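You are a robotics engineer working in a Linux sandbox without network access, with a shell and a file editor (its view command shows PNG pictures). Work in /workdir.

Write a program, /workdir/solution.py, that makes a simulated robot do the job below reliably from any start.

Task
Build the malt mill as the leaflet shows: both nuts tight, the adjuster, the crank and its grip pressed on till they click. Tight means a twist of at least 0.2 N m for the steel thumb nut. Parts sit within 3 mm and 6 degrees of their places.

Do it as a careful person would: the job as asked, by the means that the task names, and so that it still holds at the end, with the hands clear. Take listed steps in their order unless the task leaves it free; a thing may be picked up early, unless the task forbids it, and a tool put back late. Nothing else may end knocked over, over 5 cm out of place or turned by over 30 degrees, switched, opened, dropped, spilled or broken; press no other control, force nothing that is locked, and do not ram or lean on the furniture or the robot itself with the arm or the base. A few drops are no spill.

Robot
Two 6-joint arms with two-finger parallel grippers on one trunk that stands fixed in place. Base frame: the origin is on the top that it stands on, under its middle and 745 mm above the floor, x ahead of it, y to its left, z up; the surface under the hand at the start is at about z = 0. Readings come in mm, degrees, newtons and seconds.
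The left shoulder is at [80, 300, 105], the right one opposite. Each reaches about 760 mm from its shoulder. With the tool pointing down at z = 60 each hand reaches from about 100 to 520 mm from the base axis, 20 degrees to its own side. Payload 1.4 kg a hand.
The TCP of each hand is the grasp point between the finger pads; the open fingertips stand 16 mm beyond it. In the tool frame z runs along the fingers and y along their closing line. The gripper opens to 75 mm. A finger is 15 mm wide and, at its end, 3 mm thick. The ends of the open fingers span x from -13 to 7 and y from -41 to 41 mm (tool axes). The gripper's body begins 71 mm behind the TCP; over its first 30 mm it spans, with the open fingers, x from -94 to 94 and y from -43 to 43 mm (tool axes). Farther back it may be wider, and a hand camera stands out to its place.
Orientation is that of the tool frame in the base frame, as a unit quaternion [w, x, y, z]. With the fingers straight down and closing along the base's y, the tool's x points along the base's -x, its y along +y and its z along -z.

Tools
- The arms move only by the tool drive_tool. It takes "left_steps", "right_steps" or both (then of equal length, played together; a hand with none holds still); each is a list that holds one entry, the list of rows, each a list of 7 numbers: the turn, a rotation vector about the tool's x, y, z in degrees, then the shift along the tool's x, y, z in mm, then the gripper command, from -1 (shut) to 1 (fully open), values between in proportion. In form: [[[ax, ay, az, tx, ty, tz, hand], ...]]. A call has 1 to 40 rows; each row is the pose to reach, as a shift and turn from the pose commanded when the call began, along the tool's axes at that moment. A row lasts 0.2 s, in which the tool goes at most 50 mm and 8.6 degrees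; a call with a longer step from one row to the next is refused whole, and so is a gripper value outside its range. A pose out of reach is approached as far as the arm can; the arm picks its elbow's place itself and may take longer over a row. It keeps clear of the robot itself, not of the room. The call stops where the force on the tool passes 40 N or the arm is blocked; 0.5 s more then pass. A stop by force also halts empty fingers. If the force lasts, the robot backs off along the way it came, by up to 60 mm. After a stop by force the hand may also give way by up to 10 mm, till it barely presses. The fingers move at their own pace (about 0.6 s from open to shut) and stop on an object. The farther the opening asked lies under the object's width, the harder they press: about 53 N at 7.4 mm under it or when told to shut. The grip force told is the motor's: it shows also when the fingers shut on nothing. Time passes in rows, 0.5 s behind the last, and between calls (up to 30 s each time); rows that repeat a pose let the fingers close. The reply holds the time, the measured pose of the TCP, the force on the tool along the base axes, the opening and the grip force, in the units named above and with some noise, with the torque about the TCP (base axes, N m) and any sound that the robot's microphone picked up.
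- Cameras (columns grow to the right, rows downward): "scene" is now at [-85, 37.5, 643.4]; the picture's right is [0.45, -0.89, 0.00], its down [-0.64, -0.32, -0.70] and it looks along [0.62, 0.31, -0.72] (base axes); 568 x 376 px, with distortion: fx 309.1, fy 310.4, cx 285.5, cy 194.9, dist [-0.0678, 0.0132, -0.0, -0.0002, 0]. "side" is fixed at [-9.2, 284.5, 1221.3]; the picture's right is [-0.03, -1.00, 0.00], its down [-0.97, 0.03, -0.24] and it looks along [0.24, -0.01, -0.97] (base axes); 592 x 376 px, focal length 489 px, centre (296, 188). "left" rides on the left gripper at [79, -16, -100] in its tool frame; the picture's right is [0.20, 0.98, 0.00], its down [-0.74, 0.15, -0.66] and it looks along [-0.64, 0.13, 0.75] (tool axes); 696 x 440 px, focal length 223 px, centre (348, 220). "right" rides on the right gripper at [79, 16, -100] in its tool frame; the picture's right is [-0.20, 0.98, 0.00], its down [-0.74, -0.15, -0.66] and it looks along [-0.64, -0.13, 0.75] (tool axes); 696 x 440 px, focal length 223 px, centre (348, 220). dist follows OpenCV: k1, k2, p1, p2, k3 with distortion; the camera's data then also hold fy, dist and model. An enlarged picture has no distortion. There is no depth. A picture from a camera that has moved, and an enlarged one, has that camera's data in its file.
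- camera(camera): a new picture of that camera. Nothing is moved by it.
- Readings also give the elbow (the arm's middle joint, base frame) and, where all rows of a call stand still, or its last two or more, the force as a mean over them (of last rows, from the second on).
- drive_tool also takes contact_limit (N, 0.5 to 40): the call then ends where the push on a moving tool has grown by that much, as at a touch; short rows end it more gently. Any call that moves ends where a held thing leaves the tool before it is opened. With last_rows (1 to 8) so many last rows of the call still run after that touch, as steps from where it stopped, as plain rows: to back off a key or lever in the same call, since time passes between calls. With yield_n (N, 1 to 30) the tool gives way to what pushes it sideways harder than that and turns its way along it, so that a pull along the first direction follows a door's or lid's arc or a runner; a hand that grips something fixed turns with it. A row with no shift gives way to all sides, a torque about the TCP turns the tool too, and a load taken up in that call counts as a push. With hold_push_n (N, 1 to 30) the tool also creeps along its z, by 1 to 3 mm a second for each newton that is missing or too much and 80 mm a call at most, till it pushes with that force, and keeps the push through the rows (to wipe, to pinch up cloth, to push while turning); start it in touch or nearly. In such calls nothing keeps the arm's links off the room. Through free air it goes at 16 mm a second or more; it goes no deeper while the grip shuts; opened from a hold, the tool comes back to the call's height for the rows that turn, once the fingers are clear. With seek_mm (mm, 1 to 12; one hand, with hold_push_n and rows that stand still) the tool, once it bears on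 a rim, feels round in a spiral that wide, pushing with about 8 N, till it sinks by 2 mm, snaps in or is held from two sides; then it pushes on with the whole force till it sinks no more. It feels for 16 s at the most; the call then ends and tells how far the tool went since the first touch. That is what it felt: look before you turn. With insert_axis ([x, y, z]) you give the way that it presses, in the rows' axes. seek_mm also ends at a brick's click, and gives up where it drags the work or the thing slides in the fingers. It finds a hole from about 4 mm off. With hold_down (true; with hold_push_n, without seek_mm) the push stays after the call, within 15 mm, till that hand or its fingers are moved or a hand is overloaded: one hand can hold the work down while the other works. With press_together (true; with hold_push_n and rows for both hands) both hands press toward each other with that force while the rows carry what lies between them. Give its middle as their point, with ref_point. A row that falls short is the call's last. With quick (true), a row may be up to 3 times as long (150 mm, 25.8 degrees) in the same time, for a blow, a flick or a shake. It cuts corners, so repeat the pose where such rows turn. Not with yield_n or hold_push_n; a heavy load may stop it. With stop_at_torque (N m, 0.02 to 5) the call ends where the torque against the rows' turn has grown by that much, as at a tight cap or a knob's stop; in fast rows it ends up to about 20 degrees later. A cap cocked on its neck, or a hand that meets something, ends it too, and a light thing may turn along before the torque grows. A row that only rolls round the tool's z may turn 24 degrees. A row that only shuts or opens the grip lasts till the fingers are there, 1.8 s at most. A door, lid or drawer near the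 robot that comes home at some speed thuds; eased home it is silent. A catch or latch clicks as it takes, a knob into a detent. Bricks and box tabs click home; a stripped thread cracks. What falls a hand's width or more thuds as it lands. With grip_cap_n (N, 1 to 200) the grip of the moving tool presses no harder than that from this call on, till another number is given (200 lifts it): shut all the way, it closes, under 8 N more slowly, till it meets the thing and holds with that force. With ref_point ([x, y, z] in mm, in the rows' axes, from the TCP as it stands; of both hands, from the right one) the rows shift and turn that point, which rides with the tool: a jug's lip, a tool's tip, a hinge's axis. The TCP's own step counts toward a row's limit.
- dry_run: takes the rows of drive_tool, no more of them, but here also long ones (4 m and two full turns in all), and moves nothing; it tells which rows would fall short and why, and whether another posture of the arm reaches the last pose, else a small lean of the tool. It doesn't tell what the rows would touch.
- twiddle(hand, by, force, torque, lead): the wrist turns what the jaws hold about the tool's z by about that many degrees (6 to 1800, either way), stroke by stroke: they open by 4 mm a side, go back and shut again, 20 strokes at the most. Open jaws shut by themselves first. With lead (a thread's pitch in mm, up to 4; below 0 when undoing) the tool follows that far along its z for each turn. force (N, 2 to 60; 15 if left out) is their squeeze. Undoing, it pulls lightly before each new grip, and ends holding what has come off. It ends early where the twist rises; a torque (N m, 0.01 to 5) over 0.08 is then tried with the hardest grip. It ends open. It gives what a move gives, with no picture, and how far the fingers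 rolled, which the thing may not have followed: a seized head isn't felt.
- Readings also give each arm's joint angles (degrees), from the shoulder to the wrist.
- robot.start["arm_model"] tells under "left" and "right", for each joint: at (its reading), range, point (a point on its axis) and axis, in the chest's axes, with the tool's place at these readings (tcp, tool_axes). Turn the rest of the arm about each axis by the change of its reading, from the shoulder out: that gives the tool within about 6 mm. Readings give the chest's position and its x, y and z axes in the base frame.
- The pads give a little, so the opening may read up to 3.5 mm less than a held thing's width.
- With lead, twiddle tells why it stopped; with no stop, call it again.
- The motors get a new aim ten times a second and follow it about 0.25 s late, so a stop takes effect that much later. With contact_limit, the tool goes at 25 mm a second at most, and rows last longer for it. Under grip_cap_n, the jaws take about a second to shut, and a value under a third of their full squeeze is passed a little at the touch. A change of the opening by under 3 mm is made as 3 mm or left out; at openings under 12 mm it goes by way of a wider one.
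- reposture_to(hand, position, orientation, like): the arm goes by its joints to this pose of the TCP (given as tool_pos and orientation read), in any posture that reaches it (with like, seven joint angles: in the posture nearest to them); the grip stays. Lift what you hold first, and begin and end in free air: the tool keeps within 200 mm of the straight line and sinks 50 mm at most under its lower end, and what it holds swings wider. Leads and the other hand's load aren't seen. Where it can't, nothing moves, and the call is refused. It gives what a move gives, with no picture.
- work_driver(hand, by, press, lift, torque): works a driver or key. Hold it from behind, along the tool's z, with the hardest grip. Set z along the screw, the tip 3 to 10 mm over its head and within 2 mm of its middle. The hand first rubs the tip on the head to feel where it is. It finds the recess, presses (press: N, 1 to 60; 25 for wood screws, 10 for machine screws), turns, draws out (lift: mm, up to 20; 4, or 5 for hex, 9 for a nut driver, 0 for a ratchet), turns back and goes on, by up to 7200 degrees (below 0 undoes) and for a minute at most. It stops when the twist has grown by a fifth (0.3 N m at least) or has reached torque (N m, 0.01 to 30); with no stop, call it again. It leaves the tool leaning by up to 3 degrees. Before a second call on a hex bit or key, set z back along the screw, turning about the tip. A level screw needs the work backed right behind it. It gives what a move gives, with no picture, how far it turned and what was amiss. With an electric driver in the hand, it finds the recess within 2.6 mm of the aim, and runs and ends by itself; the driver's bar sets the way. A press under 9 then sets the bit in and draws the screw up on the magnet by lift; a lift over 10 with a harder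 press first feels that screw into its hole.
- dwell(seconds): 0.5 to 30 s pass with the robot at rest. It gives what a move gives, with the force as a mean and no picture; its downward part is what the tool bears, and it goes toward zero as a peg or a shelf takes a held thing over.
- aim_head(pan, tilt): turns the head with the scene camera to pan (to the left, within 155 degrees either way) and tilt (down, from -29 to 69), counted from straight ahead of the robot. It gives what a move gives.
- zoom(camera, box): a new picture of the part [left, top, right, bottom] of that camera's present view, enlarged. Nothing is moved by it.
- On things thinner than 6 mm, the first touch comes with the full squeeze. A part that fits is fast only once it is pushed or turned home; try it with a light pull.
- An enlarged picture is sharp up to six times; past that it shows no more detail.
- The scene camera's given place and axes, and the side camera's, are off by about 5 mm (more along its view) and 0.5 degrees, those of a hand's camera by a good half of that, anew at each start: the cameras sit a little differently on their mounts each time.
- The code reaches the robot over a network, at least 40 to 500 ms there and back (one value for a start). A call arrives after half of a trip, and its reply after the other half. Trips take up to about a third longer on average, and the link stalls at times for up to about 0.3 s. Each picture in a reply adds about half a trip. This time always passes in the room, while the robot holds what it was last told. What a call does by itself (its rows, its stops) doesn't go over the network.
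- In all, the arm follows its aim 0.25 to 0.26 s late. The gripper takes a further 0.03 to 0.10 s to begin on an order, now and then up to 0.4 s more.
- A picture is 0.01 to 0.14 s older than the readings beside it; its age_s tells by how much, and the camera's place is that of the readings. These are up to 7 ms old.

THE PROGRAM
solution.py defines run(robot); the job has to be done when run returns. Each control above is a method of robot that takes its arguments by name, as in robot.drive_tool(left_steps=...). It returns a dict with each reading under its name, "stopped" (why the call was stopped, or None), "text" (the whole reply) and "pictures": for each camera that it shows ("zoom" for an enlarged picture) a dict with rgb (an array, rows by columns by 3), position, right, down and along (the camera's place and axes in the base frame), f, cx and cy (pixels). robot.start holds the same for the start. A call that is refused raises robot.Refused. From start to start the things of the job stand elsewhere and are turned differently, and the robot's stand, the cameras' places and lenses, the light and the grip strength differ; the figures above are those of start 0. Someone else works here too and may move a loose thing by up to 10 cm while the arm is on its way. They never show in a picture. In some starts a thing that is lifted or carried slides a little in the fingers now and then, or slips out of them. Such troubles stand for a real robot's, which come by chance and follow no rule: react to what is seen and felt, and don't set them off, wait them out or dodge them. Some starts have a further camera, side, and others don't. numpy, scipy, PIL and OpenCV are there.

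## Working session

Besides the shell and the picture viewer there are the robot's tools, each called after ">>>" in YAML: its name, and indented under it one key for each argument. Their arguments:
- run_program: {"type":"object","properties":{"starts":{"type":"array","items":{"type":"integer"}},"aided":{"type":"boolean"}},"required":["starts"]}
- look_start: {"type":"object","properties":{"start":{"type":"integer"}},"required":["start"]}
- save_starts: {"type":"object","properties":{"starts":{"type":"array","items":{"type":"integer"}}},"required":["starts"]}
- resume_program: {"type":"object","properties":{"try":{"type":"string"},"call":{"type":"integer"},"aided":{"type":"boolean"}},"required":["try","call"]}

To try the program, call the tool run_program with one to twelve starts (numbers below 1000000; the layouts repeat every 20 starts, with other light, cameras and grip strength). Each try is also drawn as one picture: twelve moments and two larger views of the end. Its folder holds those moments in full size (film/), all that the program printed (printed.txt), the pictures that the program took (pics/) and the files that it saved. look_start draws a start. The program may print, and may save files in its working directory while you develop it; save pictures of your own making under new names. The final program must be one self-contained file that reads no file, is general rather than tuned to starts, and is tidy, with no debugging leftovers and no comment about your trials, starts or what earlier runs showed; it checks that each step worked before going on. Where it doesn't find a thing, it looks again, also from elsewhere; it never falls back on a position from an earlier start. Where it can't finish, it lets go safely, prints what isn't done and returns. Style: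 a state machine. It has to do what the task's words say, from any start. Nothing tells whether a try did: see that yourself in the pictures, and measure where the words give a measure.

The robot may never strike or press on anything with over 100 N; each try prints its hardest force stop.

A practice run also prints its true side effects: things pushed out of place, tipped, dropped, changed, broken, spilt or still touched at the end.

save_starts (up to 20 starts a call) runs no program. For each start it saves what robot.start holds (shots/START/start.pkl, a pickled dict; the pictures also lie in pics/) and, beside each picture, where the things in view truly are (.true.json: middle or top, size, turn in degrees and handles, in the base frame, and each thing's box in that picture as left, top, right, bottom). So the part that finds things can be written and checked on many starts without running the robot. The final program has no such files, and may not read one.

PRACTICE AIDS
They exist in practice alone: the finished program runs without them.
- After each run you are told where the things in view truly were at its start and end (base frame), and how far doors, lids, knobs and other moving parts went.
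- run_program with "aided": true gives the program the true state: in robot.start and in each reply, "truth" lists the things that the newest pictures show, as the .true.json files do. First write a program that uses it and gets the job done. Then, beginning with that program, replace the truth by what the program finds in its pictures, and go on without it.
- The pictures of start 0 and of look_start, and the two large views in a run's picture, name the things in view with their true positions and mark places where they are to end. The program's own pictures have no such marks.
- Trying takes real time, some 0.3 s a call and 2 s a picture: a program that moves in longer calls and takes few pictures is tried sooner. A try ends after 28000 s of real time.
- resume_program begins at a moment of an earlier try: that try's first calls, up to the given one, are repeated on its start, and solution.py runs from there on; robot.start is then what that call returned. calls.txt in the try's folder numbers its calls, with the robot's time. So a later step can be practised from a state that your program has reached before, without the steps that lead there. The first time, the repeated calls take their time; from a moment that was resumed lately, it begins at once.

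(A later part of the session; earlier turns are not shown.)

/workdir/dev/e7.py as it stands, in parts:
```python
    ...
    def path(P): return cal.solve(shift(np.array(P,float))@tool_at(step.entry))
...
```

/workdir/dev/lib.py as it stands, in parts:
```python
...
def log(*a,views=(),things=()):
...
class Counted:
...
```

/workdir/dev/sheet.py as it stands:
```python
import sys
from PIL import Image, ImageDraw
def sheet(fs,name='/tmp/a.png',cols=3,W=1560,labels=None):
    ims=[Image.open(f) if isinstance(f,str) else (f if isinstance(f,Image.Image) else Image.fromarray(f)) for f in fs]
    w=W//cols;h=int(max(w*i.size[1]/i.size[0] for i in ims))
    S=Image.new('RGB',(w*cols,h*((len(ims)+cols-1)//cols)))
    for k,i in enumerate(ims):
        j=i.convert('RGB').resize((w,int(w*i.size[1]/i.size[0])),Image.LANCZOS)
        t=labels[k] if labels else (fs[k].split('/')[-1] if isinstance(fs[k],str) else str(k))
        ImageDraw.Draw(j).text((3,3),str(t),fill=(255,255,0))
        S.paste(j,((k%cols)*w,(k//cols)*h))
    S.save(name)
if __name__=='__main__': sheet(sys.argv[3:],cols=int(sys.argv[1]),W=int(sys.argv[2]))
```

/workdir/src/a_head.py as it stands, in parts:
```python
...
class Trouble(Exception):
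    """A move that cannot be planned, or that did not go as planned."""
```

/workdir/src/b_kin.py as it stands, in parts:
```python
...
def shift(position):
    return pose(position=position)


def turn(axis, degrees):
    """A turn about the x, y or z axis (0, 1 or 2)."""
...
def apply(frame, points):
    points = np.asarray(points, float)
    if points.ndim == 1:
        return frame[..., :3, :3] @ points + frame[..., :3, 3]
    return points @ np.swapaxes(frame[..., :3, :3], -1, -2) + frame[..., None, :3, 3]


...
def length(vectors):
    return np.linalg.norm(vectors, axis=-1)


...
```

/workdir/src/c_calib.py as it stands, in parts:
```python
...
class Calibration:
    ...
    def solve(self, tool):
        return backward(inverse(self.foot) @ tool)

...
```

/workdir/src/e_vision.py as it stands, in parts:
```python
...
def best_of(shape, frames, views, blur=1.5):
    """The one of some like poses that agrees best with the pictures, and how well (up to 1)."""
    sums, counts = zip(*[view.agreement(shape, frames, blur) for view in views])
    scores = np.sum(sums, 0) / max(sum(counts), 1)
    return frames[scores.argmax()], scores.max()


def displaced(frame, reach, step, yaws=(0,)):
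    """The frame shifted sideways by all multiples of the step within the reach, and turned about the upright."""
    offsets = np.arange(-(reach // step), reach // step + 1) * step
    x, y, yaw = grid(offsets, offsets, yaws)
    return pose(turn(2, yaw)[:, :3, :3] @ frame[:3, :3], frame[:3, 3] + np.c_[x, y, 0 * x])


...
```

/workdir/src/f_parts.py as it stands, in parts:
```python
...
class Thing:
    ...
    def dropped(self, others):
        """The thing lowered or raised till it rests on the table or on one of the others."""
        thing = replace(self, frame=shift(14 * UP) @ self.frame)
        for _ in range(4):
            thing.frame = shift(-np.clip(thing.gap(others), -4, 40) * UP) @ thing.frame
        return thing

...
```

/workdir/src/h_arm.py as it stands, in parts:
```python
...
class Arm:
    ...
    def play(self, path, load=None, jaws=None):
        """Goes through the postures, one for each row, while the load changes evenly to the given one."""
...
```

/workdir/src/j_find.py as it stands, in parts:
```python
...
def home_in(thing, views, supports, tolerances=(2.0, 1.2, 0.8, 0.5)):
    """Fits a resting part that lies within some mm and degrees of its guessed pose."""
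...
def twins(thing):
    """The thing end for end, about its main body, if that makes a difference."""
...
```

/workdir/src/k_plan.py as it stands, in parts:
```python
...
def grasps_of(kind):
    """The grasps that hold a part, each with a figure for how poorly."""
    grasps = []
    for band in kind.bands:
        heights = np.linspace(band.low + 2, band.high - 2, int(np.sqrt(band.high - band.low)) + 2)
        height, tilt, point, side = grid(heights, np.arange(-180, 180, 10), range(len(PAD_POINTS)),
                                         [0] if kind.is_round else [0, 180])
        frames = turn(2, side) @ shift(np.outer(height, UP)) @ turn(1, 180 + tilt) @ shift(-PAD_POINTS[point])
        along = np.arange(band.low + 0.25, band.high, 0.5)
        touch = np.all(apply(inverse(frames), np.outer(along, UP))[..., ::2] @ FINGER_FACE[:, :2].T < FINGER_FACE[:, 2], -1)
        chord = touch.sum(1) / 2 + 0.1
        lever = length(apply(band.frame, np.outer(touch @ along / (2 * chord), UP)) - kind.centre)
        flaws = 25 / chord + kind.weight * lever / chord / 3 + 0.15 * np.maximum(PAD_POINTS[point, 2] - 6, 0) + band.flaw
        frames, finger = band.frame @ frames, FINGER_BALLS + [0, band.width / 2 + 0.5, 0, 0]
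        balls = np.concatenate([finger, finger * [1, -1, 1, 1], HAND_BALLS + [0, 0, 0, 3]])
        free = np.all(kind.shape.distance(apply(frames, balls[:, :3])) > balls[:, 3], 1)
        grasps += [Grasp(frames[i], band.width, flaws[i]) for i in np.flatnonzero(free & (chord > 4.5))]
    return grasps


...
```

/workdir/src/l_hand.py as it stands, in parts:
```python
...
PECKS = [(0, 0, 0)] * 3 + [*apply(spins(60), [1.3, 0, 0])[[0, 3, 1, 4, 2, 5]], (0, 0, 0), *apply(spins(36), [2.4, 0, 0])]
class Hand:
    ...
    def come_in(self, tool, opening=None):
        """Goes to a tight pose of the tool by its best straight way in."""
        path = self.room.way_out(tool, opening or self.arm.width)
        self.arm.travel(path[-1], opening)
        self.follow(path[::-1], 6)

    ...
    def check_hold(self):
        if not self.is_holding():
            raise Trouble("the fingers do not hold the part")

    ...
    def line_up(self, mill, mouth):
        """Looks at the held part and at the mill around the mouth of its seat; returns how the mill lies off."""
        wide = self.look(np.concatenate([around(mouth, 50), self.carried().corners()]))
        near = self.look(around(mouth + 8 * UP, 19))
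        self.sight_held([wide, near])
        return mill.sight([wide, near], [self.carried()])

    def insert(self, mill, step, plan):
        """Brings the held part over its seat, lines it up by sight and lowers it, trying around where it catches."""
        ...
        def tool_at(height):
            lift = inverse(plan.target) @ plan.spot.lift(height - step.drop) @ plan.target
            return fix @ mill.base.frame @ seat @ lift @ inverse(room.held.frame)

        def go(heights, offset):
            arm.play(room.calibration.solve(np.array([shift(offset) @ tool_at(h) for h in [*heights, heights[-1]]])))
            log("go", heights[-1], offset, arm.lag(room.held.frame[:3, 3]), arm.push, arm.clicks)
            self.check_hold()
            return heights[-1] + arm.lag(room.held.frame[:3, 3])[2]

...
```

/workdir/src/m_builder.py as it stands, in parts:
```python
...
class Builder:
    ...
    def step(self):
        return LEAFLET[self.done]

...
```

```bash
cd /workdir; cat src/l_hand.py src/m_builder.py; cat dev/lib.py dev/h.py
```

```text
# ---------------------------------------------------------------- looking closely

def spread_along(frame, deviations):
    """The covariance of a twist whose standard deviations are given along the axes of a frame."""
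    axes = np.kron(np.eye(2), frame[:3, :3])
    return axes @ np.diag(np.square(deviations, dtype=float)) @ axes.T


def refit(thing, views, spread, pivot=None):
    """The thing's pose after it is moved onto its edges in the views, about the pivot, and the support for that."""
    pivot = thing.kind.middle if pivot is None else pivot
    fit = refine(Shape().add(thing.kind.shape, -pivot), thing.frame @ shift(pivot), views, spread,
                 (1.5, 1.0, 0.6, 0.3, 0.2))
    return fit.frame @ shift(-pivot), fit.support


class Mill:
    """The base and the parts that sit on it."""

    def __init__(self, base):
        self.base, self.parts = base, []

    def whole(self):
        shape = Shape().add(BASE.shape, np.zeros(3))
        for part in self.parts:
            if part.kind.is_round or part.kind is PLATE:
                shape.add(part.kind.shape, apply(inverse(self.base.frame), part.frame[:3, 3]))
        return Thing(Kind("mill", shape), self.base.frame)

    def move_to(self, frame):
        move = level([*frame[:2, 3], heading(frame[:3, 0])]) @ inverse(self.base.frame)
        for thing in (self.base, *self.parts):
            thing.frame = move @ thing.frame

    def sight(self, views, blockers):
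        """Corrects the mill's place, and returns how it lies off that as seen from where the hand is now."""
        whole, views = self.whole(), [view.behind(blockers) for view in views]
        whole.frame = best_of(whole.kind.shape, displaced(whole.frame, 4, 1, (-1.5, 0, 1.5)), views[:1], 1.5)[0]
        frame, support = refit(whole, views, [0.3, 0.3, 1, 2, 2, 1], 40 * UP)
        log("mill", support, offset_from(frame, self.base.frame), views=views, things=[Thing(whole.kind, frame)])
        if support < 0.25:
            raise Trouble("the mill is not where it was")
        self.move_to(frame)
        return frame @ inverse(self.base.frame)


# ---------------------------------------------------------------- the skills of the hand

PECKS = [(0, 0, 0)] * 3 + [*apply(spins(60), [1.3, 0, 0])[[0, 3, 1, 4, 2, 5]], (0, 0, 0), *apply(spins(36), [2.4, 0, 0])]


class Hand:
    """Takes, carries and fits parts, guided by its camera."""

    def __init__(self, arm):
        self.arm, self.room, self.grasp = arm, arm.room, None

    def carried(self):
        """The held part, where it is in the room."""
        return Thing(self.room.held.kind, self.arm.tool @ self.room.held.frame)

    def look(self, points):
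        return take_view(self.arm, points)

    def look_from(self, points, distances, tilts, apart_from=()):
        """Goes to a near viewpoint, unlike those of some views, and takes a picture of the points."""
        postures, ways = viewpoints(self.room, points, distances, tilts, self.arm.width, 6000)
        if not len(postures):
            postures, ways = viewpoints(self.room, points, (150, 350), (0, 70), self.arm.width, 9000)
        if not len(postures):
            raise Trouble("no place to look from")
        costs = effort(postures, self.arm.target)
        for view in apart_from:
            costs += 12 * np.maximum(35 - angle_between(ways, view.camera[:3, 3] - points.mean(0)), 0)
        self.arm.travel(postures[costs.argmin()])
        return self.look(points)

    def follow(self, path, fastest=10.0):
        self.arm.glide(path, np.full(len(path), FAR), fastest)

    def back_off(self):
        self.follow(self.room.way_out(self.room.calibration.tool(self.arm.target), self.arm.width))

    def come_in(self, tool, opening=None):
        """Goes to a tight pose of the tool by its best straight way in."""
        path = self.room.way_out(tool, opening or self.arm.width)
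        self.arm.travel(path[-1], opening)
        self.follow(path[::-1], 6)

    def sight(self, part, views):
        """Takes one more picture of a resting part and corrects its pose."""
        views.append(self.look(part.surround(6)).among(self.room.things, part))
        frame = best_of(part.kind.shape, displaced(part.frame, 4, 1), views[-1:], 1)[0]
        free = 2 if abs(frame[2, 2]) < 0.99 else 0.3
        frame, support = refit(Thing(part.kind, frame), views[-1:], [free, free, 3, 2, 2, 0.6])
        log("sight", part.kind.name, support, offset_from(frame, part.frame), views=views[-1:], things=[Thing(part.kind, frame)])
        if support < 0.2:
            raise Trouble(f"the {part.kind.name} is not where it was")
        part.frame = frame

    def close_in(self, part, plan):
        """Puts the open fingers around a part, looking at it again and again on the way."""
        arm, room, views = self.arm, self.room, []
        part.frame, opening = plan.source, plan.grasp.width + 2 * plan.slack
        path = room.way_out(part.frame @ plan.grasp.frame, opening)
        away = room.calibration.tool(path[-1])[:3, 3] - room.calibration.tool(path[0])[:3, 3]
        arm.travel(path[-1], opening)
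        for share in (0.55, 0, 0, None):
            self.sight(part, views)
            tool = part.frame @ plan.grasp.frame
            miss = length(apply(tool - arm.tool, PAD_POINTS[1]))
            if length((tool - plan.source @ plan.grasp.frame)[:2, 3]) > 4:
                raise Trouble(f"the {part.kind.name} has moved")
            if miss < (2.5 if share is None else 1.2):
                log("miss", to_twist(inverse(arm.tool) @ tool), arm.width)
                return
            if share is not None:
                arm.slide(shift(share * away) @ tool, 5)
                arm.settle()
        raise Trouble(f"the fingers do not get around the {part.kind.name}")

    def take(self, part, plan):
        """Grasps a part as planned and lifts it."""
        arm, room, self.grasp = self.arm, self.room, plan.grasp
        self.close_in(part, plan)
        held = inverse(arm.tool) @ part.frame
        arm.set_jaws(SHUT)
        log("shut", arm.width, arm.reply["left_finger_force"], arm.lag())
        self.check_hold()
        room.things.remove(part)
        room.held = Thing(part.kind, shift([0, -apply(held @ plan.grasp.frame, PAD_POINTS[1])[1], 0]) @ held)
        arm.play([arm.target] * 2, Load(-part.kind.weight * UP, apply(room.held.frame, part.kind.centre)))
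        self.back_off()
        log("lifted", arm.lag(), arm.reply["left_wrist_force"])
        self.sight_held([self.look(self.carried().surround(6))])

    def is_holding(self):
        return self.grasp.width - 4.5 < self.arm.width < self.grasp.width + 2

    def check_hold(self):
        if not self.is_holding():
            raise Trouble("the fingers do not hold the part")

    def sight_held(self, views):
        """Corrects the pose of the part between the fingers, where it may have slid or turned."""
        self.check_hold()
        part, tool, pad = self.carried(), views[-1].tool, PAD_POINTS[1]
        views, pivot = [view.among(self.room.things, part) for view in views], apply(inverse(self.room.held.frame), pad)
        angle, aside, deep = grid(np.arange(-30, 31, 2.5), np.arange(-8, 9), np.arange(-6, 7, 3))
        slips = shift(pad + np.outer(aside, (0.8, 0, 0.6)) + np.outer(deep, (-0.6, 0, 0.8))) @ turn(1, angle) @ shift(-pad)
        slipped = best_of(part.kind.shape, tool @ slips @ self.room.held.frame, views[:1], 1.2)[0]
        frame, support = refit(part, views, spread_along(tool, [1, 2, 1, 0.7, 0.7, 0.7]), pivot)
        other = refit(Thing(part.kind, slipped), views, spread_along(tool, [2, 4, 2, 2.5, 0.7, 2.5]), pivot)
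        if other[1] > support + 0.04:
            frame, support = other
        log("held", support, other[1], offset_from(inverse(tool) @ frame, self.room.held.frame), self.arm.width, views=views, things=[Thing(part.kind, frame)])
        if support < 0.15:
            raise Trouble(f"the {part.kind.name} is not to be seen between the fingers")
        self.room.held.frame = inverse(tool) @ frame

    def line_up(self, mill, mouth):
        """Looks at the held part and at the mill around the mouth of its seat; returns how the mill lies off."""
        wide = self.look(np.concatenate([around(mouth, 50), self.carried().corners()]))
        near = self.look(around(mouth + 8 * UP, 19))
        self.sight_held([wide, near])
        return mill.sight([wide, near], [self.carried()])

    def insert(self, mill, step, plan):
        """Brings the held part over its seat, lines it up by sight and lowers it, trying around where it catches."""
        arm, room, fix, height = self.arm, self.room, np.eye(4), step.entry + 4
        seat = inverse(mill.base.frame) @ plan.target

        def tool_at(height):
            lift = inverse(plan.target) @ plan.spot.lift(height - step.drop) @ plan.target
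            return fix @ mill.base.frame @ seat @ lift @ inverse(room.held.frame)

        def go(heights, offset):
            arm.play(room.calibration.solve(np.array([shift(offset) @ tool_at(h) for h in [*heights, heights[-1]]])))
            log("go", heights[-1], offset, arm.lag(room.held.frame[:3, 3]), arm.push, arm.clicks)
            self.check_hold()
            return heights[-1] + arm.lag(room.held.frame[:3, 3])[2]

        self.come_in(tool_at(height))
        for attempt, offset in enumerate(PECKS):
            if attempt in (0, 2, 9):
                fix = self.line_up(mill, apply(tool_at(height - 4), room.held.frame[:3, 3]))
            go([height], offset)
            arm.settle(room.held.frame[:3, 3])
            aim, reached, idle = height, height, arm.push
            while aim > -6 and reached > 0.5 and (arm.push < idle + 3.5 or reached < aim + 2.5):
                near_mouth = any(-6 < mouth - aim < 4 or 0 < aim - mouth < 12 for mouth in (step.entry, *step.catches, 0))
                heights = np.linspace(aim, aim - (5 if near_mouth else 12), 5)[1:]
                aim, reached = heights[-1], go(heights, offset)
            if reached < step.slack:
                return reached
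            height = min(reached + 3, step.entry + 4)
            go(np.linspace(aim, height, 4)[1:], offset)
        raise Trouble(f"the {step.kind.name} does not go in")

    def press(self, force, point):
        """Presses down at a point of the tool and lets up again; returns how far the point went down."""
        arm, before = self.arm, self.arm.load
        arm.target = arm.joints
        arm.play([arm.target] * int(3 + force / 3), Load(force * UP, point))
        log("press", force, arm.lag(point), arm.reply["left_wrist_force"], arm.clicks)
        sunk, arm.target = -arm.lag(point)[2], arm.joints
        arm.play([arm.target] * 3, before)
        return sunk

    def release(self, opening):
        """Lets go of the held part, first only just, so that it comes to rest; backs off and returns the part."""
        arm, part = self.arm, self.carried()
        arm.target, arm.bias = arm.joints, np.zeros(6)
        arm.play([arm.target] * 8, Load(), min(self.grasp.width + 2.5, opening))
        arm.set_jaws(opening)
        self.room.held = None
        self.room.things.append(part)
        self.back_off()
        return part

    def put_down(self, plan):
        """Sets the held part on the mat."""
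        self.come_in(shift(3 * UP) @ plan.target @ inverse(self.room.held.frame))
        self.sight_held([self.look(self.carried().surround(6))])
        self.arm.slide(shift(-2 * UP) @ plan.target @ inverse(self.room.held.frame), 2)
        log("down", self.arm.lag(), self.arm.push)
        return self.release(self.grasp.width + 2 * plan.slack)


# ---------------------------------------------------------------- the job

class State(Enum):
    CALIBRATE = auto()
    SURVEY = auto()
    INSPECT = auto()
    GRASP = auto()
    PUT_DOWN = auto()
    INSERT = auto()
    SCREW = auto()
    PRESS = auto()
    CHECK = auto()
    RECOVER = auto()
    PARK = auto()
    DONE = auto()


class Builder:
    """The state machine: each state is a method that does its work and returns the next state."""

    def __init__(self, robot):
        self.robot, self.room = robot, Room()
        self.arm = Arm(robot, self.room)
        self.hand = Hand(self.arm)
        self.state, self.done = State.CALIBRATE, 0
        self.mill = self.bench = self.part = self.plan = None

    @property
    def step(self):
        return LEAFLET[self.done]

    @property
    def loose(self):
        return [thing for thing in self.room.things if thing.kind in PARTS and thing not in self.mill.parts]

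    def advance(self):
        self.state = getattr(self, self.state.name.lower())()

    def calibrate(self):
        """Finds the mill's base and learns from pictures of it where the hand truly is."""
        arm, room, hand = self.arm, self.room, self.hand
        room.things = [block((100, -250, 0), (700, 950, 170)), block((580, -450, 0), (780, 1050, 600))] + TRUNK
        arm.reset()
        arm.glide(np.linspace(arm.target, arm.target + [0, -13, -7, -2, 0, 0], 10), np.full(10, 20.0), jaws=SHUT)
        view = hand.look_from(patch(np.array([340, 310, 30.0]), 200), (380, 430), (0, 12))
        base = spot_base(view, np.array([340, 310, 30.0]))
        sightings = [(view.stance, inverse(view.camera) @ base)]
        room.calibration, base = calibrate(sightings)
        arm.target = arm.joints
        outline = np.r_[np.stack(grid((-112, 0, 112), (-68, 68), (-20,)), 1), np.stack(grid((-75, 75), (-15, 15), (128,)), 1)]
        postures, chosen = viewpoints(room, apply(base, outline), (240, 320), (0, 45), SHUT, 8000)[0], [arm.target]
        for _ in range(11):
            chosen.append(postures[np.min([length((postures - c) * [1, 1, 1, 1, 1, 0.6]) for c in chosen], 0).argmax()])
        del chosen[0]
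        while chosen:
            arm.travel(chosen.pop(effort(np.array(chosen), arm.target).argmin()))
            view = hand.look(apply(base, outline))
            fit = sight_base(view, base, 36 if len(sightings) < 5 else 9)
            if fit.support > 0.45:
                sightings.append((view.stance, inverse(view.camera) @ fit.frame))
                room.calibration, base = calibrate(sightings)
                arm.target = arm.joints
        log("cal", len(sightings), np.std([offset_from(room.calibration.tool(room.calibration.joints(s)) @ room.calibration.mount @ m, base) for s, m in sightings], 0), room.calibration.errors[0])
        self.mill, self.bench = Mill(Thing(BASE, base)), Thing(BENCH, base @ turn(2, -90) @ shift([45, 0, -MAT_TOP - MILL_FLOOR]))
        room.things = [self.mill.base, self.bench] + surroundings(self.bench.frame) + TRUNK
        return State.SURVEY

    def inspect(self):
        """Takes a close look at a part for the present step."""
        parts = [part for part in self.loose if part.kind is self.step.kind]
        if not parts:
            return State.SURVEY
        if self.part not in parts:
            self.part = max(parts, key=lambda part: part.frame[2, 2])
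        part, views, size = self.part, [], self.step.kind.shape.size
        for tilts in ((0, 25), (30, 50)):
            views.append(self.hand.look_from(part.surround(18), (120 + size / 3, 170 + size / 3), tilts, views))
        others = [thing for thing in self.room.things if thing is not part]
        views = [view.among(others, part) for view in views]
        guess = Thing(part.kind, best_of(part.kind.shape, displaced(part.frame, 16, 2, (-8, -4, 0, 4, 8)), views, 2)[0])
        finds = [home_in(guess, views, others)]
        finds += [home_in(twin.dropped(others), views, others) for twin in twins(finds[0].thing)]
        best = max(finds, key=lambda find: find.score)
        log("inspect", part.kind.name, [find.score * 10 for find in finds], offset_from(best.thing.frame, part.frame), views=views, things=[best.thing])
        if best.score < 0.4:
            self.room.things.remove(part)
            return State.SURVEY
        part.frame = best.thing.frame
        return State.GRASP

    def grasp(self):
        goal = goal_of(self.step, self.mill.base)
        self.plan = plan_move(self.room, self.bench, self.part, goal)
        log("PLAN", self.done, self.part.kind.name, self.plan.cost, self.plan.grasp.width, self.plan.slack, describe(self.plan.source @ self.plan.grasp.frame), describe(self.plan.target @ self.plan.grasp.frame), self.plan.spot is goal)
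        self.hand.take(self.part, self.plan)
        return State.INSERT if self.plan.spot is goal else State.PUT_DOWN

    def put_down(self):
        self.part = self.hand.put_down(self.plan)
        return State.INSPECT

    def insert(self):
        height = self.hand.insert(self.mill, self.step, self.plan)
        if LOG.get("hook"): LOG["hook"](self, height)
        height -= self.hand.press(self.step.push, self.room.held.frame[:3, 3])
        log("height", height)
        self.part = self.hand.release(self.plan.grasp.width + 2 * self.plan.slack)
        return State.CHECK

    def check(self):
        """Looks from the side whether the part sits in its place."""
        part, mill = self.part, self.mill
        part.frame = mill.base.frame @ shift(self.step.seat)
        wide = self.hand.look_from(around(part.middle(), 55), (150, 220), (45, 70))
        near = self.hand.look(part.surround(8))
        seat = mill.sight([wide, near], [part]) @ mill.base.frame @ shift(self.step.seat)
        views = [view.among(self.room.things, part) for view in (near,)]
        frame = best_of(part.kind.shape, shift(np.outer(np.arange(-2, 21, 0.5), UP)) @ seat, views, 0.7)[0]
        frame, support = refit(Thing(part.kind, frame), views, [1, 1, 1, 0.4, 0.4, 2])
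        log("check", support, offset_from(frame, seat), views=views, things=[Thing(part.kind, frame)])
        part.frame = mill.base.frame @ shift(self.step.seat)
        mill.parts.append(part)
        self.done += 1
        return State.INSPECT
import glob,os,sys,pickle,time,json
for _f in sorted(glob.glob('/workdir/src/*.py')): exec(compile(open(_f).read(),_f,'exec'))
np.set_printoptions(precision=2,suppress=True,linewidth=190)
cv2.setNumThreads(1)
sys.path.insert(0,'/workdir/dev')
from sheet import sheet
def bright(rgb): return (255*(rgb/255.)**.75).astype('u1')
def overlay(v,items,zoom=1,crop=None,spacing=1.5):
    im=cv2.resize(bright(v.rgb),None,fx=zoom,fy=zoom,interpolation=cv2.INTER_CUBIC);allp=[]
    for k,it in enumerate(items):
        sh,fr=(it.kind.shape,it.frame) if hasattr(it,'kind') else it
        _,px,_=v.outline(sh,fr,spacing);px=(px+.5)*zoom-.5;allp.append(px)
        for p in px: cv2.circle(im,tuple(map(int,np.round(p*8))),4,[(0,255,255),(255,0,255),(0,255,0),(255,255,0)][k%4],-1,cv2.LINE_AA,3)
    if crop and sum(map(len,allp)):
        p=np.concatenate(allp);c=(p.min(0)+p.max(0))/2;h=max((np.ptp(p,axis=0)/[1.4,1]).max()/2*crop,20)
        im=cv2.getRectSubPix(im,(int(2.8*h),int(2*h)),tuple(map(float,c)))
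    return im
def truth(start):
    out={}
    for c in('scene','side','left','right'):
        for t in json.load(open(f'/workdir/shots/{start%20}/pics/000_{c}.true.json'))['things']: out[(t['name'],*t['centre'])]=t
    return list(out.values())
def pack(v): return dict(rgb=v.rgb,f=v.focal,cx=v.centre[0]+.5,cy=v.centre[1]+.5,joints=v.stance.joints,torques=v.stance.torques,opening=v.opening)
def unpack(d): return View(d,Stance(d['joints'],d['torques']),d['opening'])
def survey_data(s,run='012'):
    f=f'/workdir/runs/{run}_start{s}/views.pkl';cd,B=pickle.load(open(f.replace('views','cal'),'rb'));c=Calibration(**cd)
    return [unpack(d).place(c) for d in pickle.load(open(f,'rb'))],c,B
STARTS=(0,22,3,45,66,8,29,12,57,38)
NAMES={'bronze bush':BUSH,'short idler roller':SHORT_ROLLER,'white thrust ring':RING,'black spacer tube':TUBE,'red end plate':PLATE,'steel thumb nut':NUT,'yellow gap adjuster':ADJUSTER,'green crank':CRANK,'wooden crank grip':GRIP}
def kind_of(name): return LONG_ROLLER if name.startswith('long') else NAMES.get(name)
def true_parts(s,bench):
    T=[(kind_of(t['name']),np.array(t['centre']),t['tilt']) for t in truth(s) if kind_of(t['name'])]
    T+={2:[(RING,np.array([301,711,5.]),0)],9:[(RING,np.array([292,698,11.]),90)],12:[(BUSH,np.array([129,335,8.]),0)]}.get(s%20,[])
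    return [(k,apply(bench,c-[310 if s%20==12 else 360,320,0]),t) for k,c,t in T]
def truth_things(T,bench_true=None,move=np.eye(4),flip=1):
    out=[]
    for t in T:
        k=kind_of(t['name'])
        if not k: continue
        tilt=t['tilt']
        if k is CRANK: R=turn(2,t['yaw']+180*(flip>0))@turn(0,-tilt)
        elif k is PLATE: R=turn(2,t['yaw'])
        else: R=turn(2,t['yaw']+90*flip)@turn(1,tilt)
        out.append(Thing(k,move@shift(t['centre'])@R@shift(-k.shape.corners.mean(0))))
    return out
def describe(tool): return 'tilt%d/%d z%d'%(angle_between(-tool[:3,2],UP)*np.sign(tool[2,0]+1e-6),heading(tool[:3,0]),tool[2,3])
LOG=dict(n=0,robot=None)
def log(*a,views=(),things=()):
    f=lambda x:('%.2f'%x if isinstance(x,(float,np.floating)) else np.array2string(np.asarray(x),precision=1,separator=' ').replace('  ',' ') if isinstance(x,(list,np.ndarray)) else str(x))
    r=LOG['robot'];tag=''
    if r is not None:
        for v in views:
            LOG['n']+=1;tag+=' #%d'%LOG['n'];os.makedirs('ov',exist_ok=True)
            cv2.imwrite('ov/%03d.jpg'%LOG['n'],overlay(v,things,spacing=2)[...,::-1])
            pickle.dump((pack(v),v.tool,v.camera,[(t.kind.name,t.frame) for t in things],[(t.kind.name,t.frame) for t in v.blockers]),open('ov/%03d.pkl'%LOG['n'],'wb'))
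    open('log.txt','a').write(' '.join(map(f,a))+tag+(' @%d'%r.calls if r else '')+'\n')
class Counted:
    def __init__(s,robot,calls=0): s.robot,s.calls,s.start,s.Refused=robot,calls,robot.start,robot.Refused;LOG['robot']=s
    def __getattr__(s,n):
        def f(**k):
            s.calls+=1;r=getattr(s.robot,n)(**k)
            if 'sound' in r or r.get('stopped'): log('ROBOT',n,r.get('stopped'),r.get('sound'))
            return r
        return f
KINDS={k.name:k for k in PARTS+(BASE,BENCH)}
def save_state(obj,robot,tag):
    class P(pickle.Pickler):
        def persistent_id(s,o):
            if o is robot: return 'robot'
            if isinstance(o,Kind) and KINDS.get(o.name) is o: return 'K'+o.name
            if isinstance(o,Step): return 'S%d'%LEAFLET.index(o)
            if isinstance(o,dict) and 'pictures' in o: return {k:v for k,v in o.items() if k!='pictures'}
    os.makedirs('states',exist_ok=True);P(open('states/%d.pkl'%robot.calls,'wb')).dump(obj);log('STATE',tag)
def load_state(path,robot):
    class U(pickle.Unpickler):
        def persistent_load(s,i): return i if isinstance(i,dict) else robot if i=='robot' else KINDS[i[1:]] if i[0]=='K' else LEAFLET[int(i[1:])]
    return U(open(path,'rb')).load()
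def load_ov(run,n):
    d,tool,cam,T,Bl=pickle.load(open('/workdir/runs/%s/ov/%03d.pkl'%(run,n),'rb'));v=unpack(d);v.tool,v.camera=tool,cam
    v.blockers=[Thing(KINDS[k],f) for k,f in Bl if k in KINDS];return v,[Thing(KINDS.get(k,BASE),f) for k,f in T]
import sys;sys.path.insert(0,'/workdir/dev')
from lib import *
class Aided(Builder):
    def survey(self):
        if self.mill.parts or self.loose: raise Trouble('lost '+self.step.kind.name)
        T=truth(self.layout);plate=[t for t in T if 'plate' in t['name']][0]['centre']
        self.room.things+=truth_things(T,move=self.bench.frame@shift([100-plate[0],-plate[1],0]));return State.INSPECT
def run(robot,layout=None,until=16,state=None,cls=Aided,fix=None):
    robot=Counted(robot,int(state.split('/')[-1][:-4]) if state else 0)
    b=load_state('/workdir/runs/'+state,robot) if state else cls(robot)
    b.layout=layout if layout is not None else int(os.getcwd().split('start')[-1])%20
    if fix: fix(b)
    while b.state is not State.DONE and b.done<until:
        b.advance();save_state(b,robot,b.state.name)
```

View /workdir/start0/pics/000_scene.png

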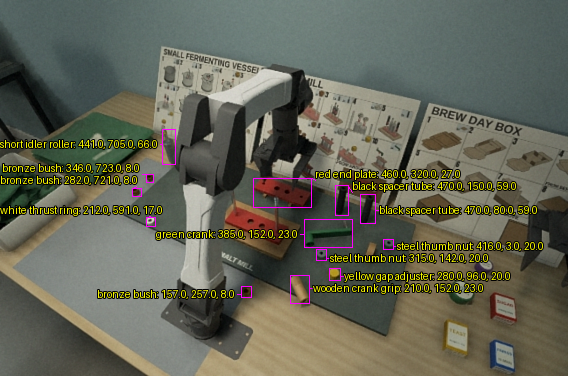

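```bash
cd /workdir; ls runs | tail -8; ls runs/018_start4; tail -12 runs/018_start4/log.txt; tail -5 runs/018_start10/log.txt; cat start0/pics/000_scene.true.json 2>/dev/null | head -50; cd dev; python sheet.py 2 1400 ../runs/018_start4/ov/031.jpg ../runs/018_start4/ov/032.jpg
```

```text
013_start4
014_start4
014_start7
015_start7
016_start4
017_start4
018_start10
018_start4
calls.txt
film
film.png
log.txt
ov
pics
printed.txt
solution.py
states
go 8.00 (0, 0, 0) [-0.3 -0.3 0.3] -0.50 0 @119
go 3.00 (0, 0, 0) [-0.3 -0.6 0.9] -0.40 0 @120
go -2.00 (0, 0, 0) [-0.1 -0.  2.8] 2.30 0 @121
go -7.00 (0, 0, 0) [ 0. -0.  7.6] 7.00 0 @122
press 8.00 [-0.3 0.  0.3] [ 1.4 0.5 10.1] 0 @123
height 0.90 @124
STATE CHECK @127
mill 0.51 [-0.2 0.1 -0.1 -0.2 0.2 0.2] #28 #29 @130
check 0.59 [ 0.5 -0.6 0. -0.2 0.2 0.5] #30 @130
STATE INSPECT @130
inspect long roller [1.2 0.9] [-10.5 -2.  8.2 -12.1  6.3 -4.6] #31 #32 @134
STATE SURVEY @134
mill 0.49 [ 0.  0.3 -0.1 -0.3 -0.3 0.8] #25 #26 @112
check 0.62 [ 0. -1. -0. -0.1 0.1 0.4] #27 @112
STATE INSPECT @112
inspect long roller [1.7 0.7] [ -0.  -3.9  1.7 -19.8 -16.5  4. ] #28 #29 @116
STATE SURVEY @116
```

View /tmp/a.png

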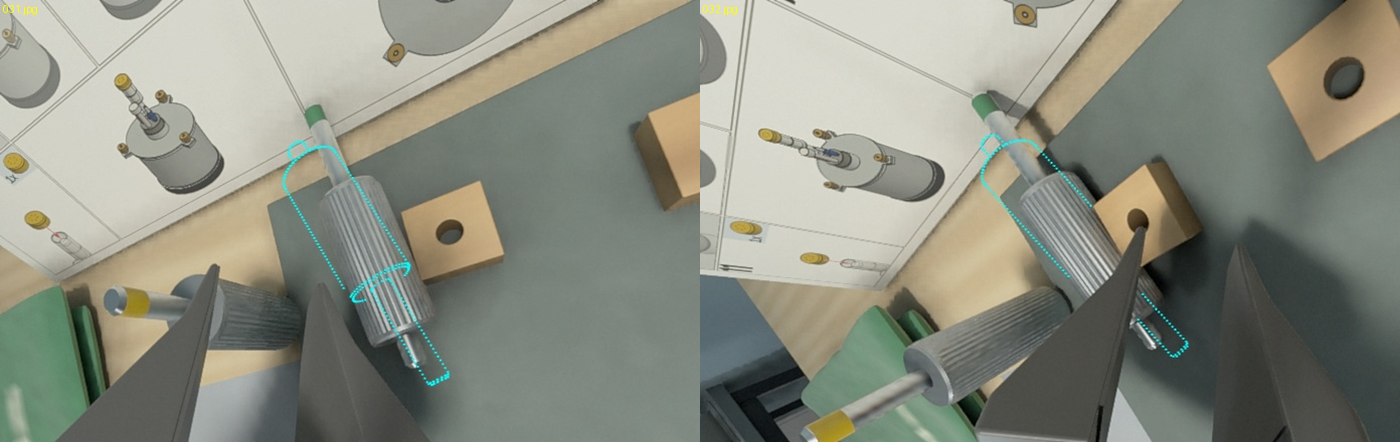

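```bash
cd /workdir; python - <<'E'
import re
s=open('src/m_builder.py').read()
old=s[s.index("        guess = Thing(part.kind, best_of"):s.index("        best = max(finds")]
new='''        finds = []
        for guess in [part] + twins(part):
            frame = best_of(part.kind.shape, displaced(guess.frame, 16, 2, (-8, -4, 0, 4, 8)), views, 2)[0]
            finds.append(home_in(Thing(part.kind, frame).dropped(others), views, others))
'''
s=s.replace(old,new);open('src/m_builder.py','w').write(s)
s=open('src/l_hand.py').read()
old=s[s.index("        def go(heights, offset):"):s.index("        raise Trouble(f\"the {step.kind.name} does not go in\")")]
new='''        def go(heights):
            arm.play(room.calibration.solve(np.array([shift(offset - trim) @ tool_at(h) for h in [*heights, heights[-1]]])))
            self.check_hold()
            off = arm.lag(room.held.frame[:3, 3]) - trim
            log("go", heights[-1], offset, trim, off, arm.push, arm.clicks)
            return heights[-1] + off[2], off * [1, 1, 0]

        self.come_in(tool_at(height))
        for attempt, offset in enumerate(PECKS):
            if attempt in (0, 2, 9):
                fix = self.line_up(mill, apply(tool_at(height - 4), room.held.frame[:3, 3]))
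            for _ in range(3):
                off = go([height + 3, height + 3, height + 1, height - 1])[1]
                trim += 0.7 * off
                if length(off) < 0.7:
                    break
            aim, reached, idle = height - 1, height - 1, arm.push
            while aim > -6 and reached > 0.5 and (arm.push < idle + 3.5 or reached < aim + 2.5):
                near_mouth = any(-6 < mouth - aim < 4 or 0 < aim - mouth < 12 for mouth in (step.entry, *step.catches, 0))
                heights = np.linspace(aim, aim - (5 if near_mouth else 12), 5)[1:]
                aim, (reached, off) = heights[-1], go(heights)
            if reached < step.slack:
                return reached
            height = min(reached + 3, step.entry + 4)
            go(np.linspace(aim, height, 4)[1:])
            trim += 0.5 * off
'''
s=s.replace(old,new).replace("arm, room, fix, height = self.arm, self.room, np.eye(4), step.entry + 4","arm, room, fix, trim, height = self.arm, self.room, np.eye(4), np.zeros(3), step.entry + 4")
open('src/l_hand.py','w').write(s)
s=open('dev/h.py').read()
s=s.replace("class Aided","""import lib
_tw=lib.twins
def tw(t):
    m=t.kind.middle
    return _tw(t)+([Thing(t.kind,t.frame@shift(m)@turn(0 if t.kind.is_round else 1 if abs(t.frame[2,1])>.7 else 2,180)@shift(-m))] if t.kind in(LONG_ROLLER,SHORT_ROLLER,CRANK) else [])
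lib.twins=tw
class Aided""")
open('dev/h.py','w').write(s)
E
cat > solution.py <<'E'
import sys;sys.path.insert(0,'/workdir/dev')
import h
def run(robot): h.run(robot,until=11,state='018_start4/states/130.pkl',layout=4)
E
```

```text
(no output)
```

>>> resume_program:
  try: "018_start4"
  call: 130

```text
start 4: the program crashed; ended at 263 s after 18 calls; force stops 0; side effects: none; picture: runs/019_start4/film.png
truly, at the start (base frame, mm): bronze bush middle [201.0, 704.0, 8.0], turned -104.0 degrees; bronze bush middle [303.0, 452.0, 20.0], turned 117.0 degrees; bronze bush middle [287.0, 676.0, 20.0], turned 103.0 degrees; bronze bush middle [297.0, 633.0, 20.0], turned 64.0 degrees; long drive roller middle [477.0, 645.0, 28.0], turned 97.0 degrees; short idler roller middle [448.0, 699.0, 66.0], turned -28.0 degrees; white thrust ring middle [404.0, 479.0, 17.0], turned 121.0 degrees; black spacer tube middle [470.0, 150.0, 59.0], turned -90.0 degrees; white thrust ring middle [355.0, 460.0, 17.0], turned -68.0 degrees; black spacer tube middle [470.0, 80.0, 59.0], turned -90.0 degrees; red end plate middle [460.0, 320.0, 27.0], turned -90.0 degrees; steel thumb nut middle [292.0, 172.0, 20.0], turned -104.0 degrees; steel thumb nut middle [411.0, 112.0, 20.0], turned 103.0 degrees; yellow gap adjuster middle [330.0, 20.0, 20.0], turned -143.0 degrees; green crank middle [370.0, 80.0, 46.0], turned 90.0 degrees; wooden crank grip middle [208.0, 70.0, 24.0], turned 176.0 degrees
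truly, at the end (base frame, mm): bronze bush middle [315.0, 336.0, 41.0], turned 96.0 degrees; bronze bush middle [315.0, 304.0, 41.0], turned 35.0 degrees; bronze bush middle [287.0, 676.0, 20.0], turned 103.0 degrees; bronze bush middle [228.0, 573.0, 20.0], turned 66.0 degrees; long drive roller middle [478.0, 637.0, 28.0], turned 96.0 degrees; short idler roller middle [448.0, 699.0, 66.0], turned -28.0 degrees; white thrust ring middle [404.0, 479.0, 17.0], turned 121.0 degrees; black spacer tube middle [470.0, 150.0, 59.0], turned -90.0 degrees; white thrust ring middle [355.0, 460.0, 17.0], turned -68.0 degrees; black spacer tube middle [470.0, 80.0, 59.0], turned -90.0 degrees; red end plate middle [460.0, 320.0, 27.0], turned -90.0 degrees; steel thumb nut middle [292.0, 172.0, 20.0], turned -104.0 degrees; steel thumb nut middle [411.0, 112.0, 20.0], turned 103.0 degrees; yellow gap adjuster middle [330.0, 20.0, 20.0], turned -143.0 degrees; green crank middle [370.0, 80.0, 46.0], turned 90.0 degrees; wooden crank grip middle [207.0, 65.0, 23.0], turned -103.0 degrees
Traceback (most recent call last):
  File "solution.py", line 3, in run
    def run(robot): h.run(robot,until=11,state='018_start4/states/130.pkl',layout=4)
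                    ~~~~~^^^^^^^^^^^^^^^^^^^^^^^^^^^^^^^^^^^^^^^^^^^^^^^^^^^^^^^^^^^
  File "/workdir/dev/h.py", line 20, in run
    b.advance();save_state(b,robot,b.state.name)
    ~~~~~~~~~^^
  File "/workdir/src/m_builder.py", line 39, in advance
    self.state = getattr(self, self.state.name.lower())()
                 ~~~~~~~~~~~~~~~~~~~~~~~~~~~~~~~~~~~~~~^^
  File "/workdir/src/m_builder.py", line 98, in grasp
    self.hand.take(self.part, self.plan)
    ~~~~~~~~~~~~~~^^^^^^^^^^^^^^^^^^^^^^
  File "/workdir/src/l_hand.py", line 127, in take
    self.close_in(part, plan)
    ~~~~~~~~~~~~~^^^^^^^^^^^^
  File "/workdir/src/l_hand.py", line 122, in close_in
    raise Trouble(f"the fingers do not get around the {part.kind.name}")
lib.Trouble: the fingers do not get around the long roller
```

```bash
cd /workdir; cat runs/019_start4/log.txt; cd dev; python sheet.py 3 1500 ../runs/019_start4/ov/*.jpg
```

```text
inspect long roller [3.3 2.2 7.3] [  0.8  -3.4 179.5 -143.9 -24.6  -0.2] #1 #2 @134
STATE GRASP @134
PLAN 2 long roller 49.59 10 5 tilt-41/174 z30 tilt-40/149 z32 False @134
sight long roller 0.25 [ 0.2 -2.1 0.5 0.6 -0.2 -4.3] #3 @136
sight long roller 0.33 [-0.1 0.9 0. -0.6 2.8 1.6] #4 @141
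sight long roller 0.58 [-0.1 0.8 -0.8 1.7 -1.8 0.9] #5 @144
sight long roller 0.38 [-0.1 0.7 1.3 -4.5 -4.7 0.1] #6 @148
```

View /tmp/a.png

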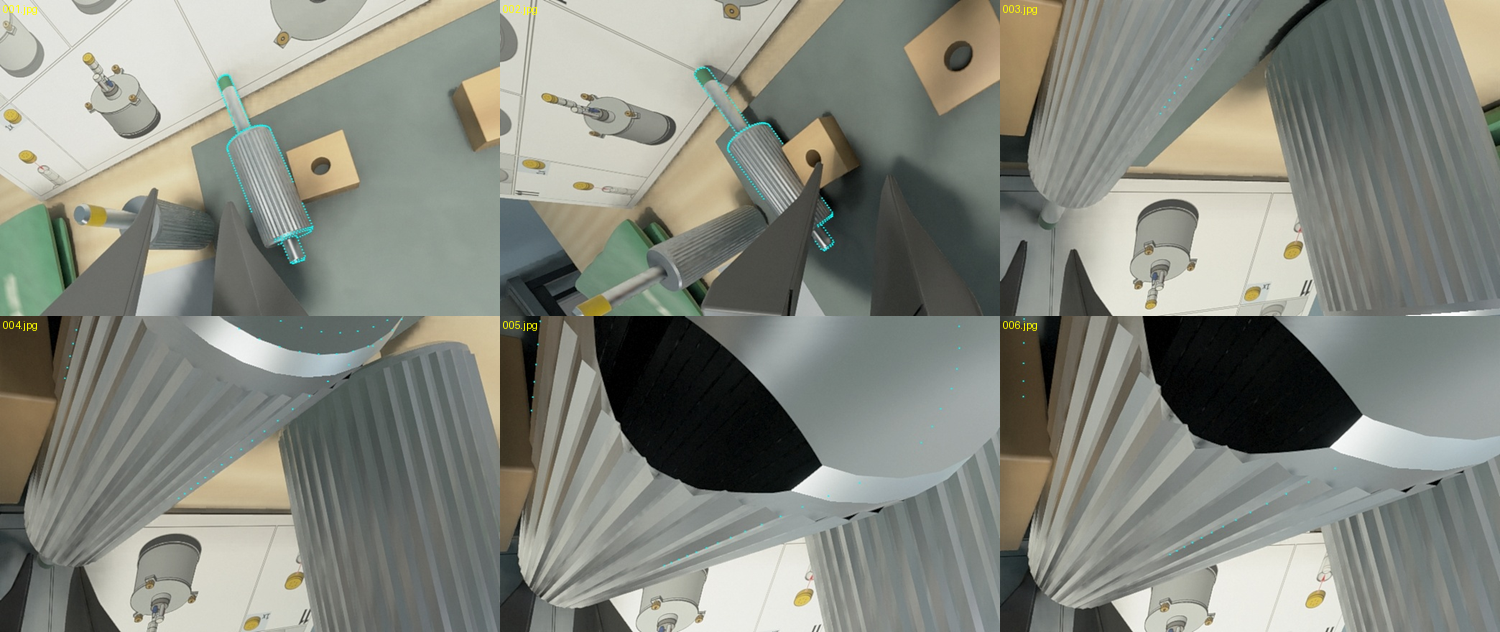

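```bash
cd /workdir; cat dev/p3.py; python - <<'E'
s=open('src/k_plan.py').read()
s=s.replace("balls = np.concatenate([finger, finger * [1, -1, 1, 1], HAND_BALLS + [0, 0, 0, 3]])","balls = np.concatenate([finger, finger * [1, -1, 1, 1], HAND_BALLS + [0, 0, 0, 3], [[*CAMERA_MOUNT[:3, 3], 32]]])")
open('src/k_plan.py','w').write(s)
E
```

```text
from lib import *
for s in map(int,sys.argv[1:]):
    room=Room();bench=Thing(BENCH,shift([310 if s%20==12 else 360,310 if s%20==17 else 320,0]));base=Thing(BASE,bench.frame@shift([-45,0,41.6])@turn(2,90))
    parts=truth_things(truth(s),flip=1 if s<20 else -1);room.things=[base,bench]+surroundings(bench.frame)+TRUNK+parts;o=[];t0=time.time()
    for st in LEAFLET:
        C=[p for p in parts if p.kind is st.kind]
        if not C: room.things.append(Thing(st.kind,base.frame@shift(st.seat)));continue
        p=C[0];parts.remove(p);goal=goal_of(st,base);txt=st.kind.name[:5]
        for k in range(4):
            try: pl=plan_move(room,bench,p,goal)
            except Trouble as e: txt+=' FAIL';break
            txt+=' %.0f'%pl.cost+('s' if pl.slack<5 else '')
            if pl.cost>20 or os.getenv('V'): txt+='(w%.0f %s>%s)'%(pl.grasp.width,describe(pl.source@pl.grasp.frame),describe(pl.target@pl.grasp.frame))
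            if pl.spot is goal: break
            p.frame=shift(-UP)@pl.target;txt+=' >'
        p.frame=base.frame@shift(st.seat);o.append(txt)
    print(s,'%.0fs'%(time.time()-t0),', '.join(o),flush=True)
```

```bash
cd /workdir/dev; sed -i 's/for st in LEAFLET:/for st in LEAFLET[:int(os.getenv("N",16))]:/' p3.py; export OMP_NUM_THREADS=1 N=4; (python p3.py 0 1 2 3 4 5 6 7 8 9 > /tmp/p1.txt &  python p3.py 10 11 12 13 14 15 16 17 18 19 > /tmp/p2.txt; wait); cat /tmp/p1.txt /tmp/p2.txt
```

```text
0 37s bush 16, bush 50(w16 tilt29/-4 z24>tilt-45/149 z36) > 34(w22 tilt14/149 z36>tilt0/-29 z37) > 19, long  24(w32 tilt-40/-115 z31>tilt49/-78 z87), short 22(w32 tilt49/-16 z62>tilt49/78 z95)
1 36s bush 16, bush 16, long  45(w32 tilt-40/169 z35>tilt-40/149 z36) > 22(w32 tilt29/149 z33>tilt-60/-138 z84), short 23(w32 tilt-40/157 z35>tilt49/78 z97)
2 37s bush 51(w16 tilt29/147 z24>tilt-45/-90 z36) > 35(w22 tilt-4/-90 z36>tilt-19/-29 z36) > 20(w22 tilt40/-29 z32>tilt-50/-138 z57), bush 16, long  27(w32 tilt-41/173 z35>tilt49/-78 z81), short 22(w32 tilt49/-22 z62>tilt49/78 z95)
3 18s bush 16, bush 16, long  25(w32 tilt-35/-129 z34>tilt49/-78 z95), short 23(w32 tilt-40/-170 z35>tilt49/78 z97)
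4 17s bush 17, bush 16, long  25(w32 tilt-32/-179 z39>tilt59/-30 z96), short 22(w32 tilt49/-22 z62>tilt49/78 z95)
5 36s bush 17, bush 16, long  25(w32 tilt-40/-160 z31>tilt49/-78 z72), short 52(w10 tilt-37/-75 z23>tilt-30/120 z37) > 23(w32 tilt-40/-59 z35>tilt49/78 z97)
6 26s bush 17, bush 35(w22 tilt-9/-86 z22>tilt-9/-150 z36) > 19, long  32(w10 tilt37/-90 z26>tilt-80/-138 z134), short 22(w10 tilt-40/-135 z112>tilt-40/-149 z145)
7 35s bush 16, bush 23(w22 tilt-50/172 z22>tilt-50/138 z57), long  25(w10 tilt48/-121 z28>tilt-80/-138 z135), short 47(w32 tilt-31/-120 z24>tilt-30/-29 z37) > 23(w32 tilt-40/150 z35>tilt49/78 z97)
8 18s bush 18, bush 17, long  24(w10 tilt48/-97 z46>tilt-80/-138 z135), short 30(w10 tilt-40/-77 z25>tilt70/42 z141)
9 21s bush 17, bush 16, long  25(w32 tilt23/-91 z37>tilt-70/-138 z85), short 25(w10 tilt40/-29 z35>tilt-50/-150 z142)
10 22s bush 16, bush 17, long  25(w32 tilt-30/158 z36>tilt59/-30 z95), short 29(w10 tilt25/-176 z37>tilt-80/149 z138)
11 36s bush 17, bush 17, long  20(w32 tilt-50/-125 z52>tilt-50/-150 z85), short 46(w32 tilt-10/-170 z37>tilt-10/-29 z38) > 24(w32 tilt-40/150 z35>tilt49/78 z97)
12 20s bush 17, bush 17, long  26(w10 tilt51/-81 z34>tilt-50/-126 z144), short 28(w10 tilt-51/-40 z31>tilt70/29 z145)
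13 35s bush 17, bush 16, long  44(w32 tilt-23/158 z41>tilt-30/149 z37) > 22(w32 tilt29/149 z33>tilt-60/-138 z84), short 25(w10 tilt41/-38 z35>tilt-50/-150 z142)
14 35s bush 16, bush 17, long  24(w32 tilt-30/176 z36>tilt59/-30 z95), short 47(w32 tilt-23/178 z39>tilt-19/120 z41) > 23(w32 tilt-40/-59 z35>tilt49/78 z97)
15 32s bush 16, bush 16, long  44(w32 tilt-30/-161 z36>tilt-30/-60 z37) > 22(w32 tilt29/-60 z33>tilt-60/-138 z84), short 30(w10 tilt25/-93 z25>tilt-80/149 z138)
16 34s bush 17, bush 17, long  50(w10 tilt23/-89 z25>tilt0/-29 z39) > 22(w32 tilt29/-29 z33>tilt-60/-138 z84), short 23(w32 tilt-40/-174 z35>tilt49/78 z97)
17 28s bush 16, bush 36(w22 tilt-7/-130 z23>tilt9/-29 z36) > 21(w22 tilt-50/150 z31>tilt39/78 z59), long  23(w32 tilt34/-97 z41>tilt-50/-150 z104), short 22(w32 tilt-41/-134 z31>tilt49/78 z95)
18 36s bush 17, bush 17, long  44(w32 tilt-10/-165 z37>tilt-10/-29 z38) > 22(w32 tilt29/-29 z33>tilt-60/-138 z84), short 29(w10 tilt51/140 z36>tilt-70/-150 z141)
19 19s bush 17, bush 17, long  25(w32 tilt23/149 z37>tilt-70/-138 z85), short 28(w10 tilt45/-80 z35>tilt-60/-150 z141)
```

```bash
cd /workdir; python - <<'E'
s=open('dev/h.py').read()
s=s.replace("    robot=Counted(","    if isinstance(state,dict): state=state[int(os.getcwd().split('start')[-1])]\n    if state and not state.endswith('pkl'): state='%s/states/%s.pkl'%tuple(state.split(':'))\n    robot=Counted(")
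open('dev/h.py','w').write(s)
E
cat > go <<'E'
#!/bin/bash
# ./go UNTIL [run:call ...]
u=$1; shift; d=""; for a in "$@"; do s=${a#*start}; d="$d ${s%%:*}:'$a',"; done
[ -n "$d" ] && st="{$d}" || st=None
printf "import sys;sys.path.insert(0,'/workdir/dev')\nimport h\ndef run(robot): h.run(robot,until=$u,state=$st${CLS:+,cls=h.$CLS}${FIX:+,fix=h.$FIX})\n" > /workdir/solution.py
E
chmod +x go; ./go 11 018_start4:130 018_start10:112; cat solution.py
```

```text
import sys;sys.path.insert(0,'/workdir/dev')
import h
def run(robot): h.run(robot,until=11,state={ 4:'018_start4:130', 10:'018_start10:112',})
```

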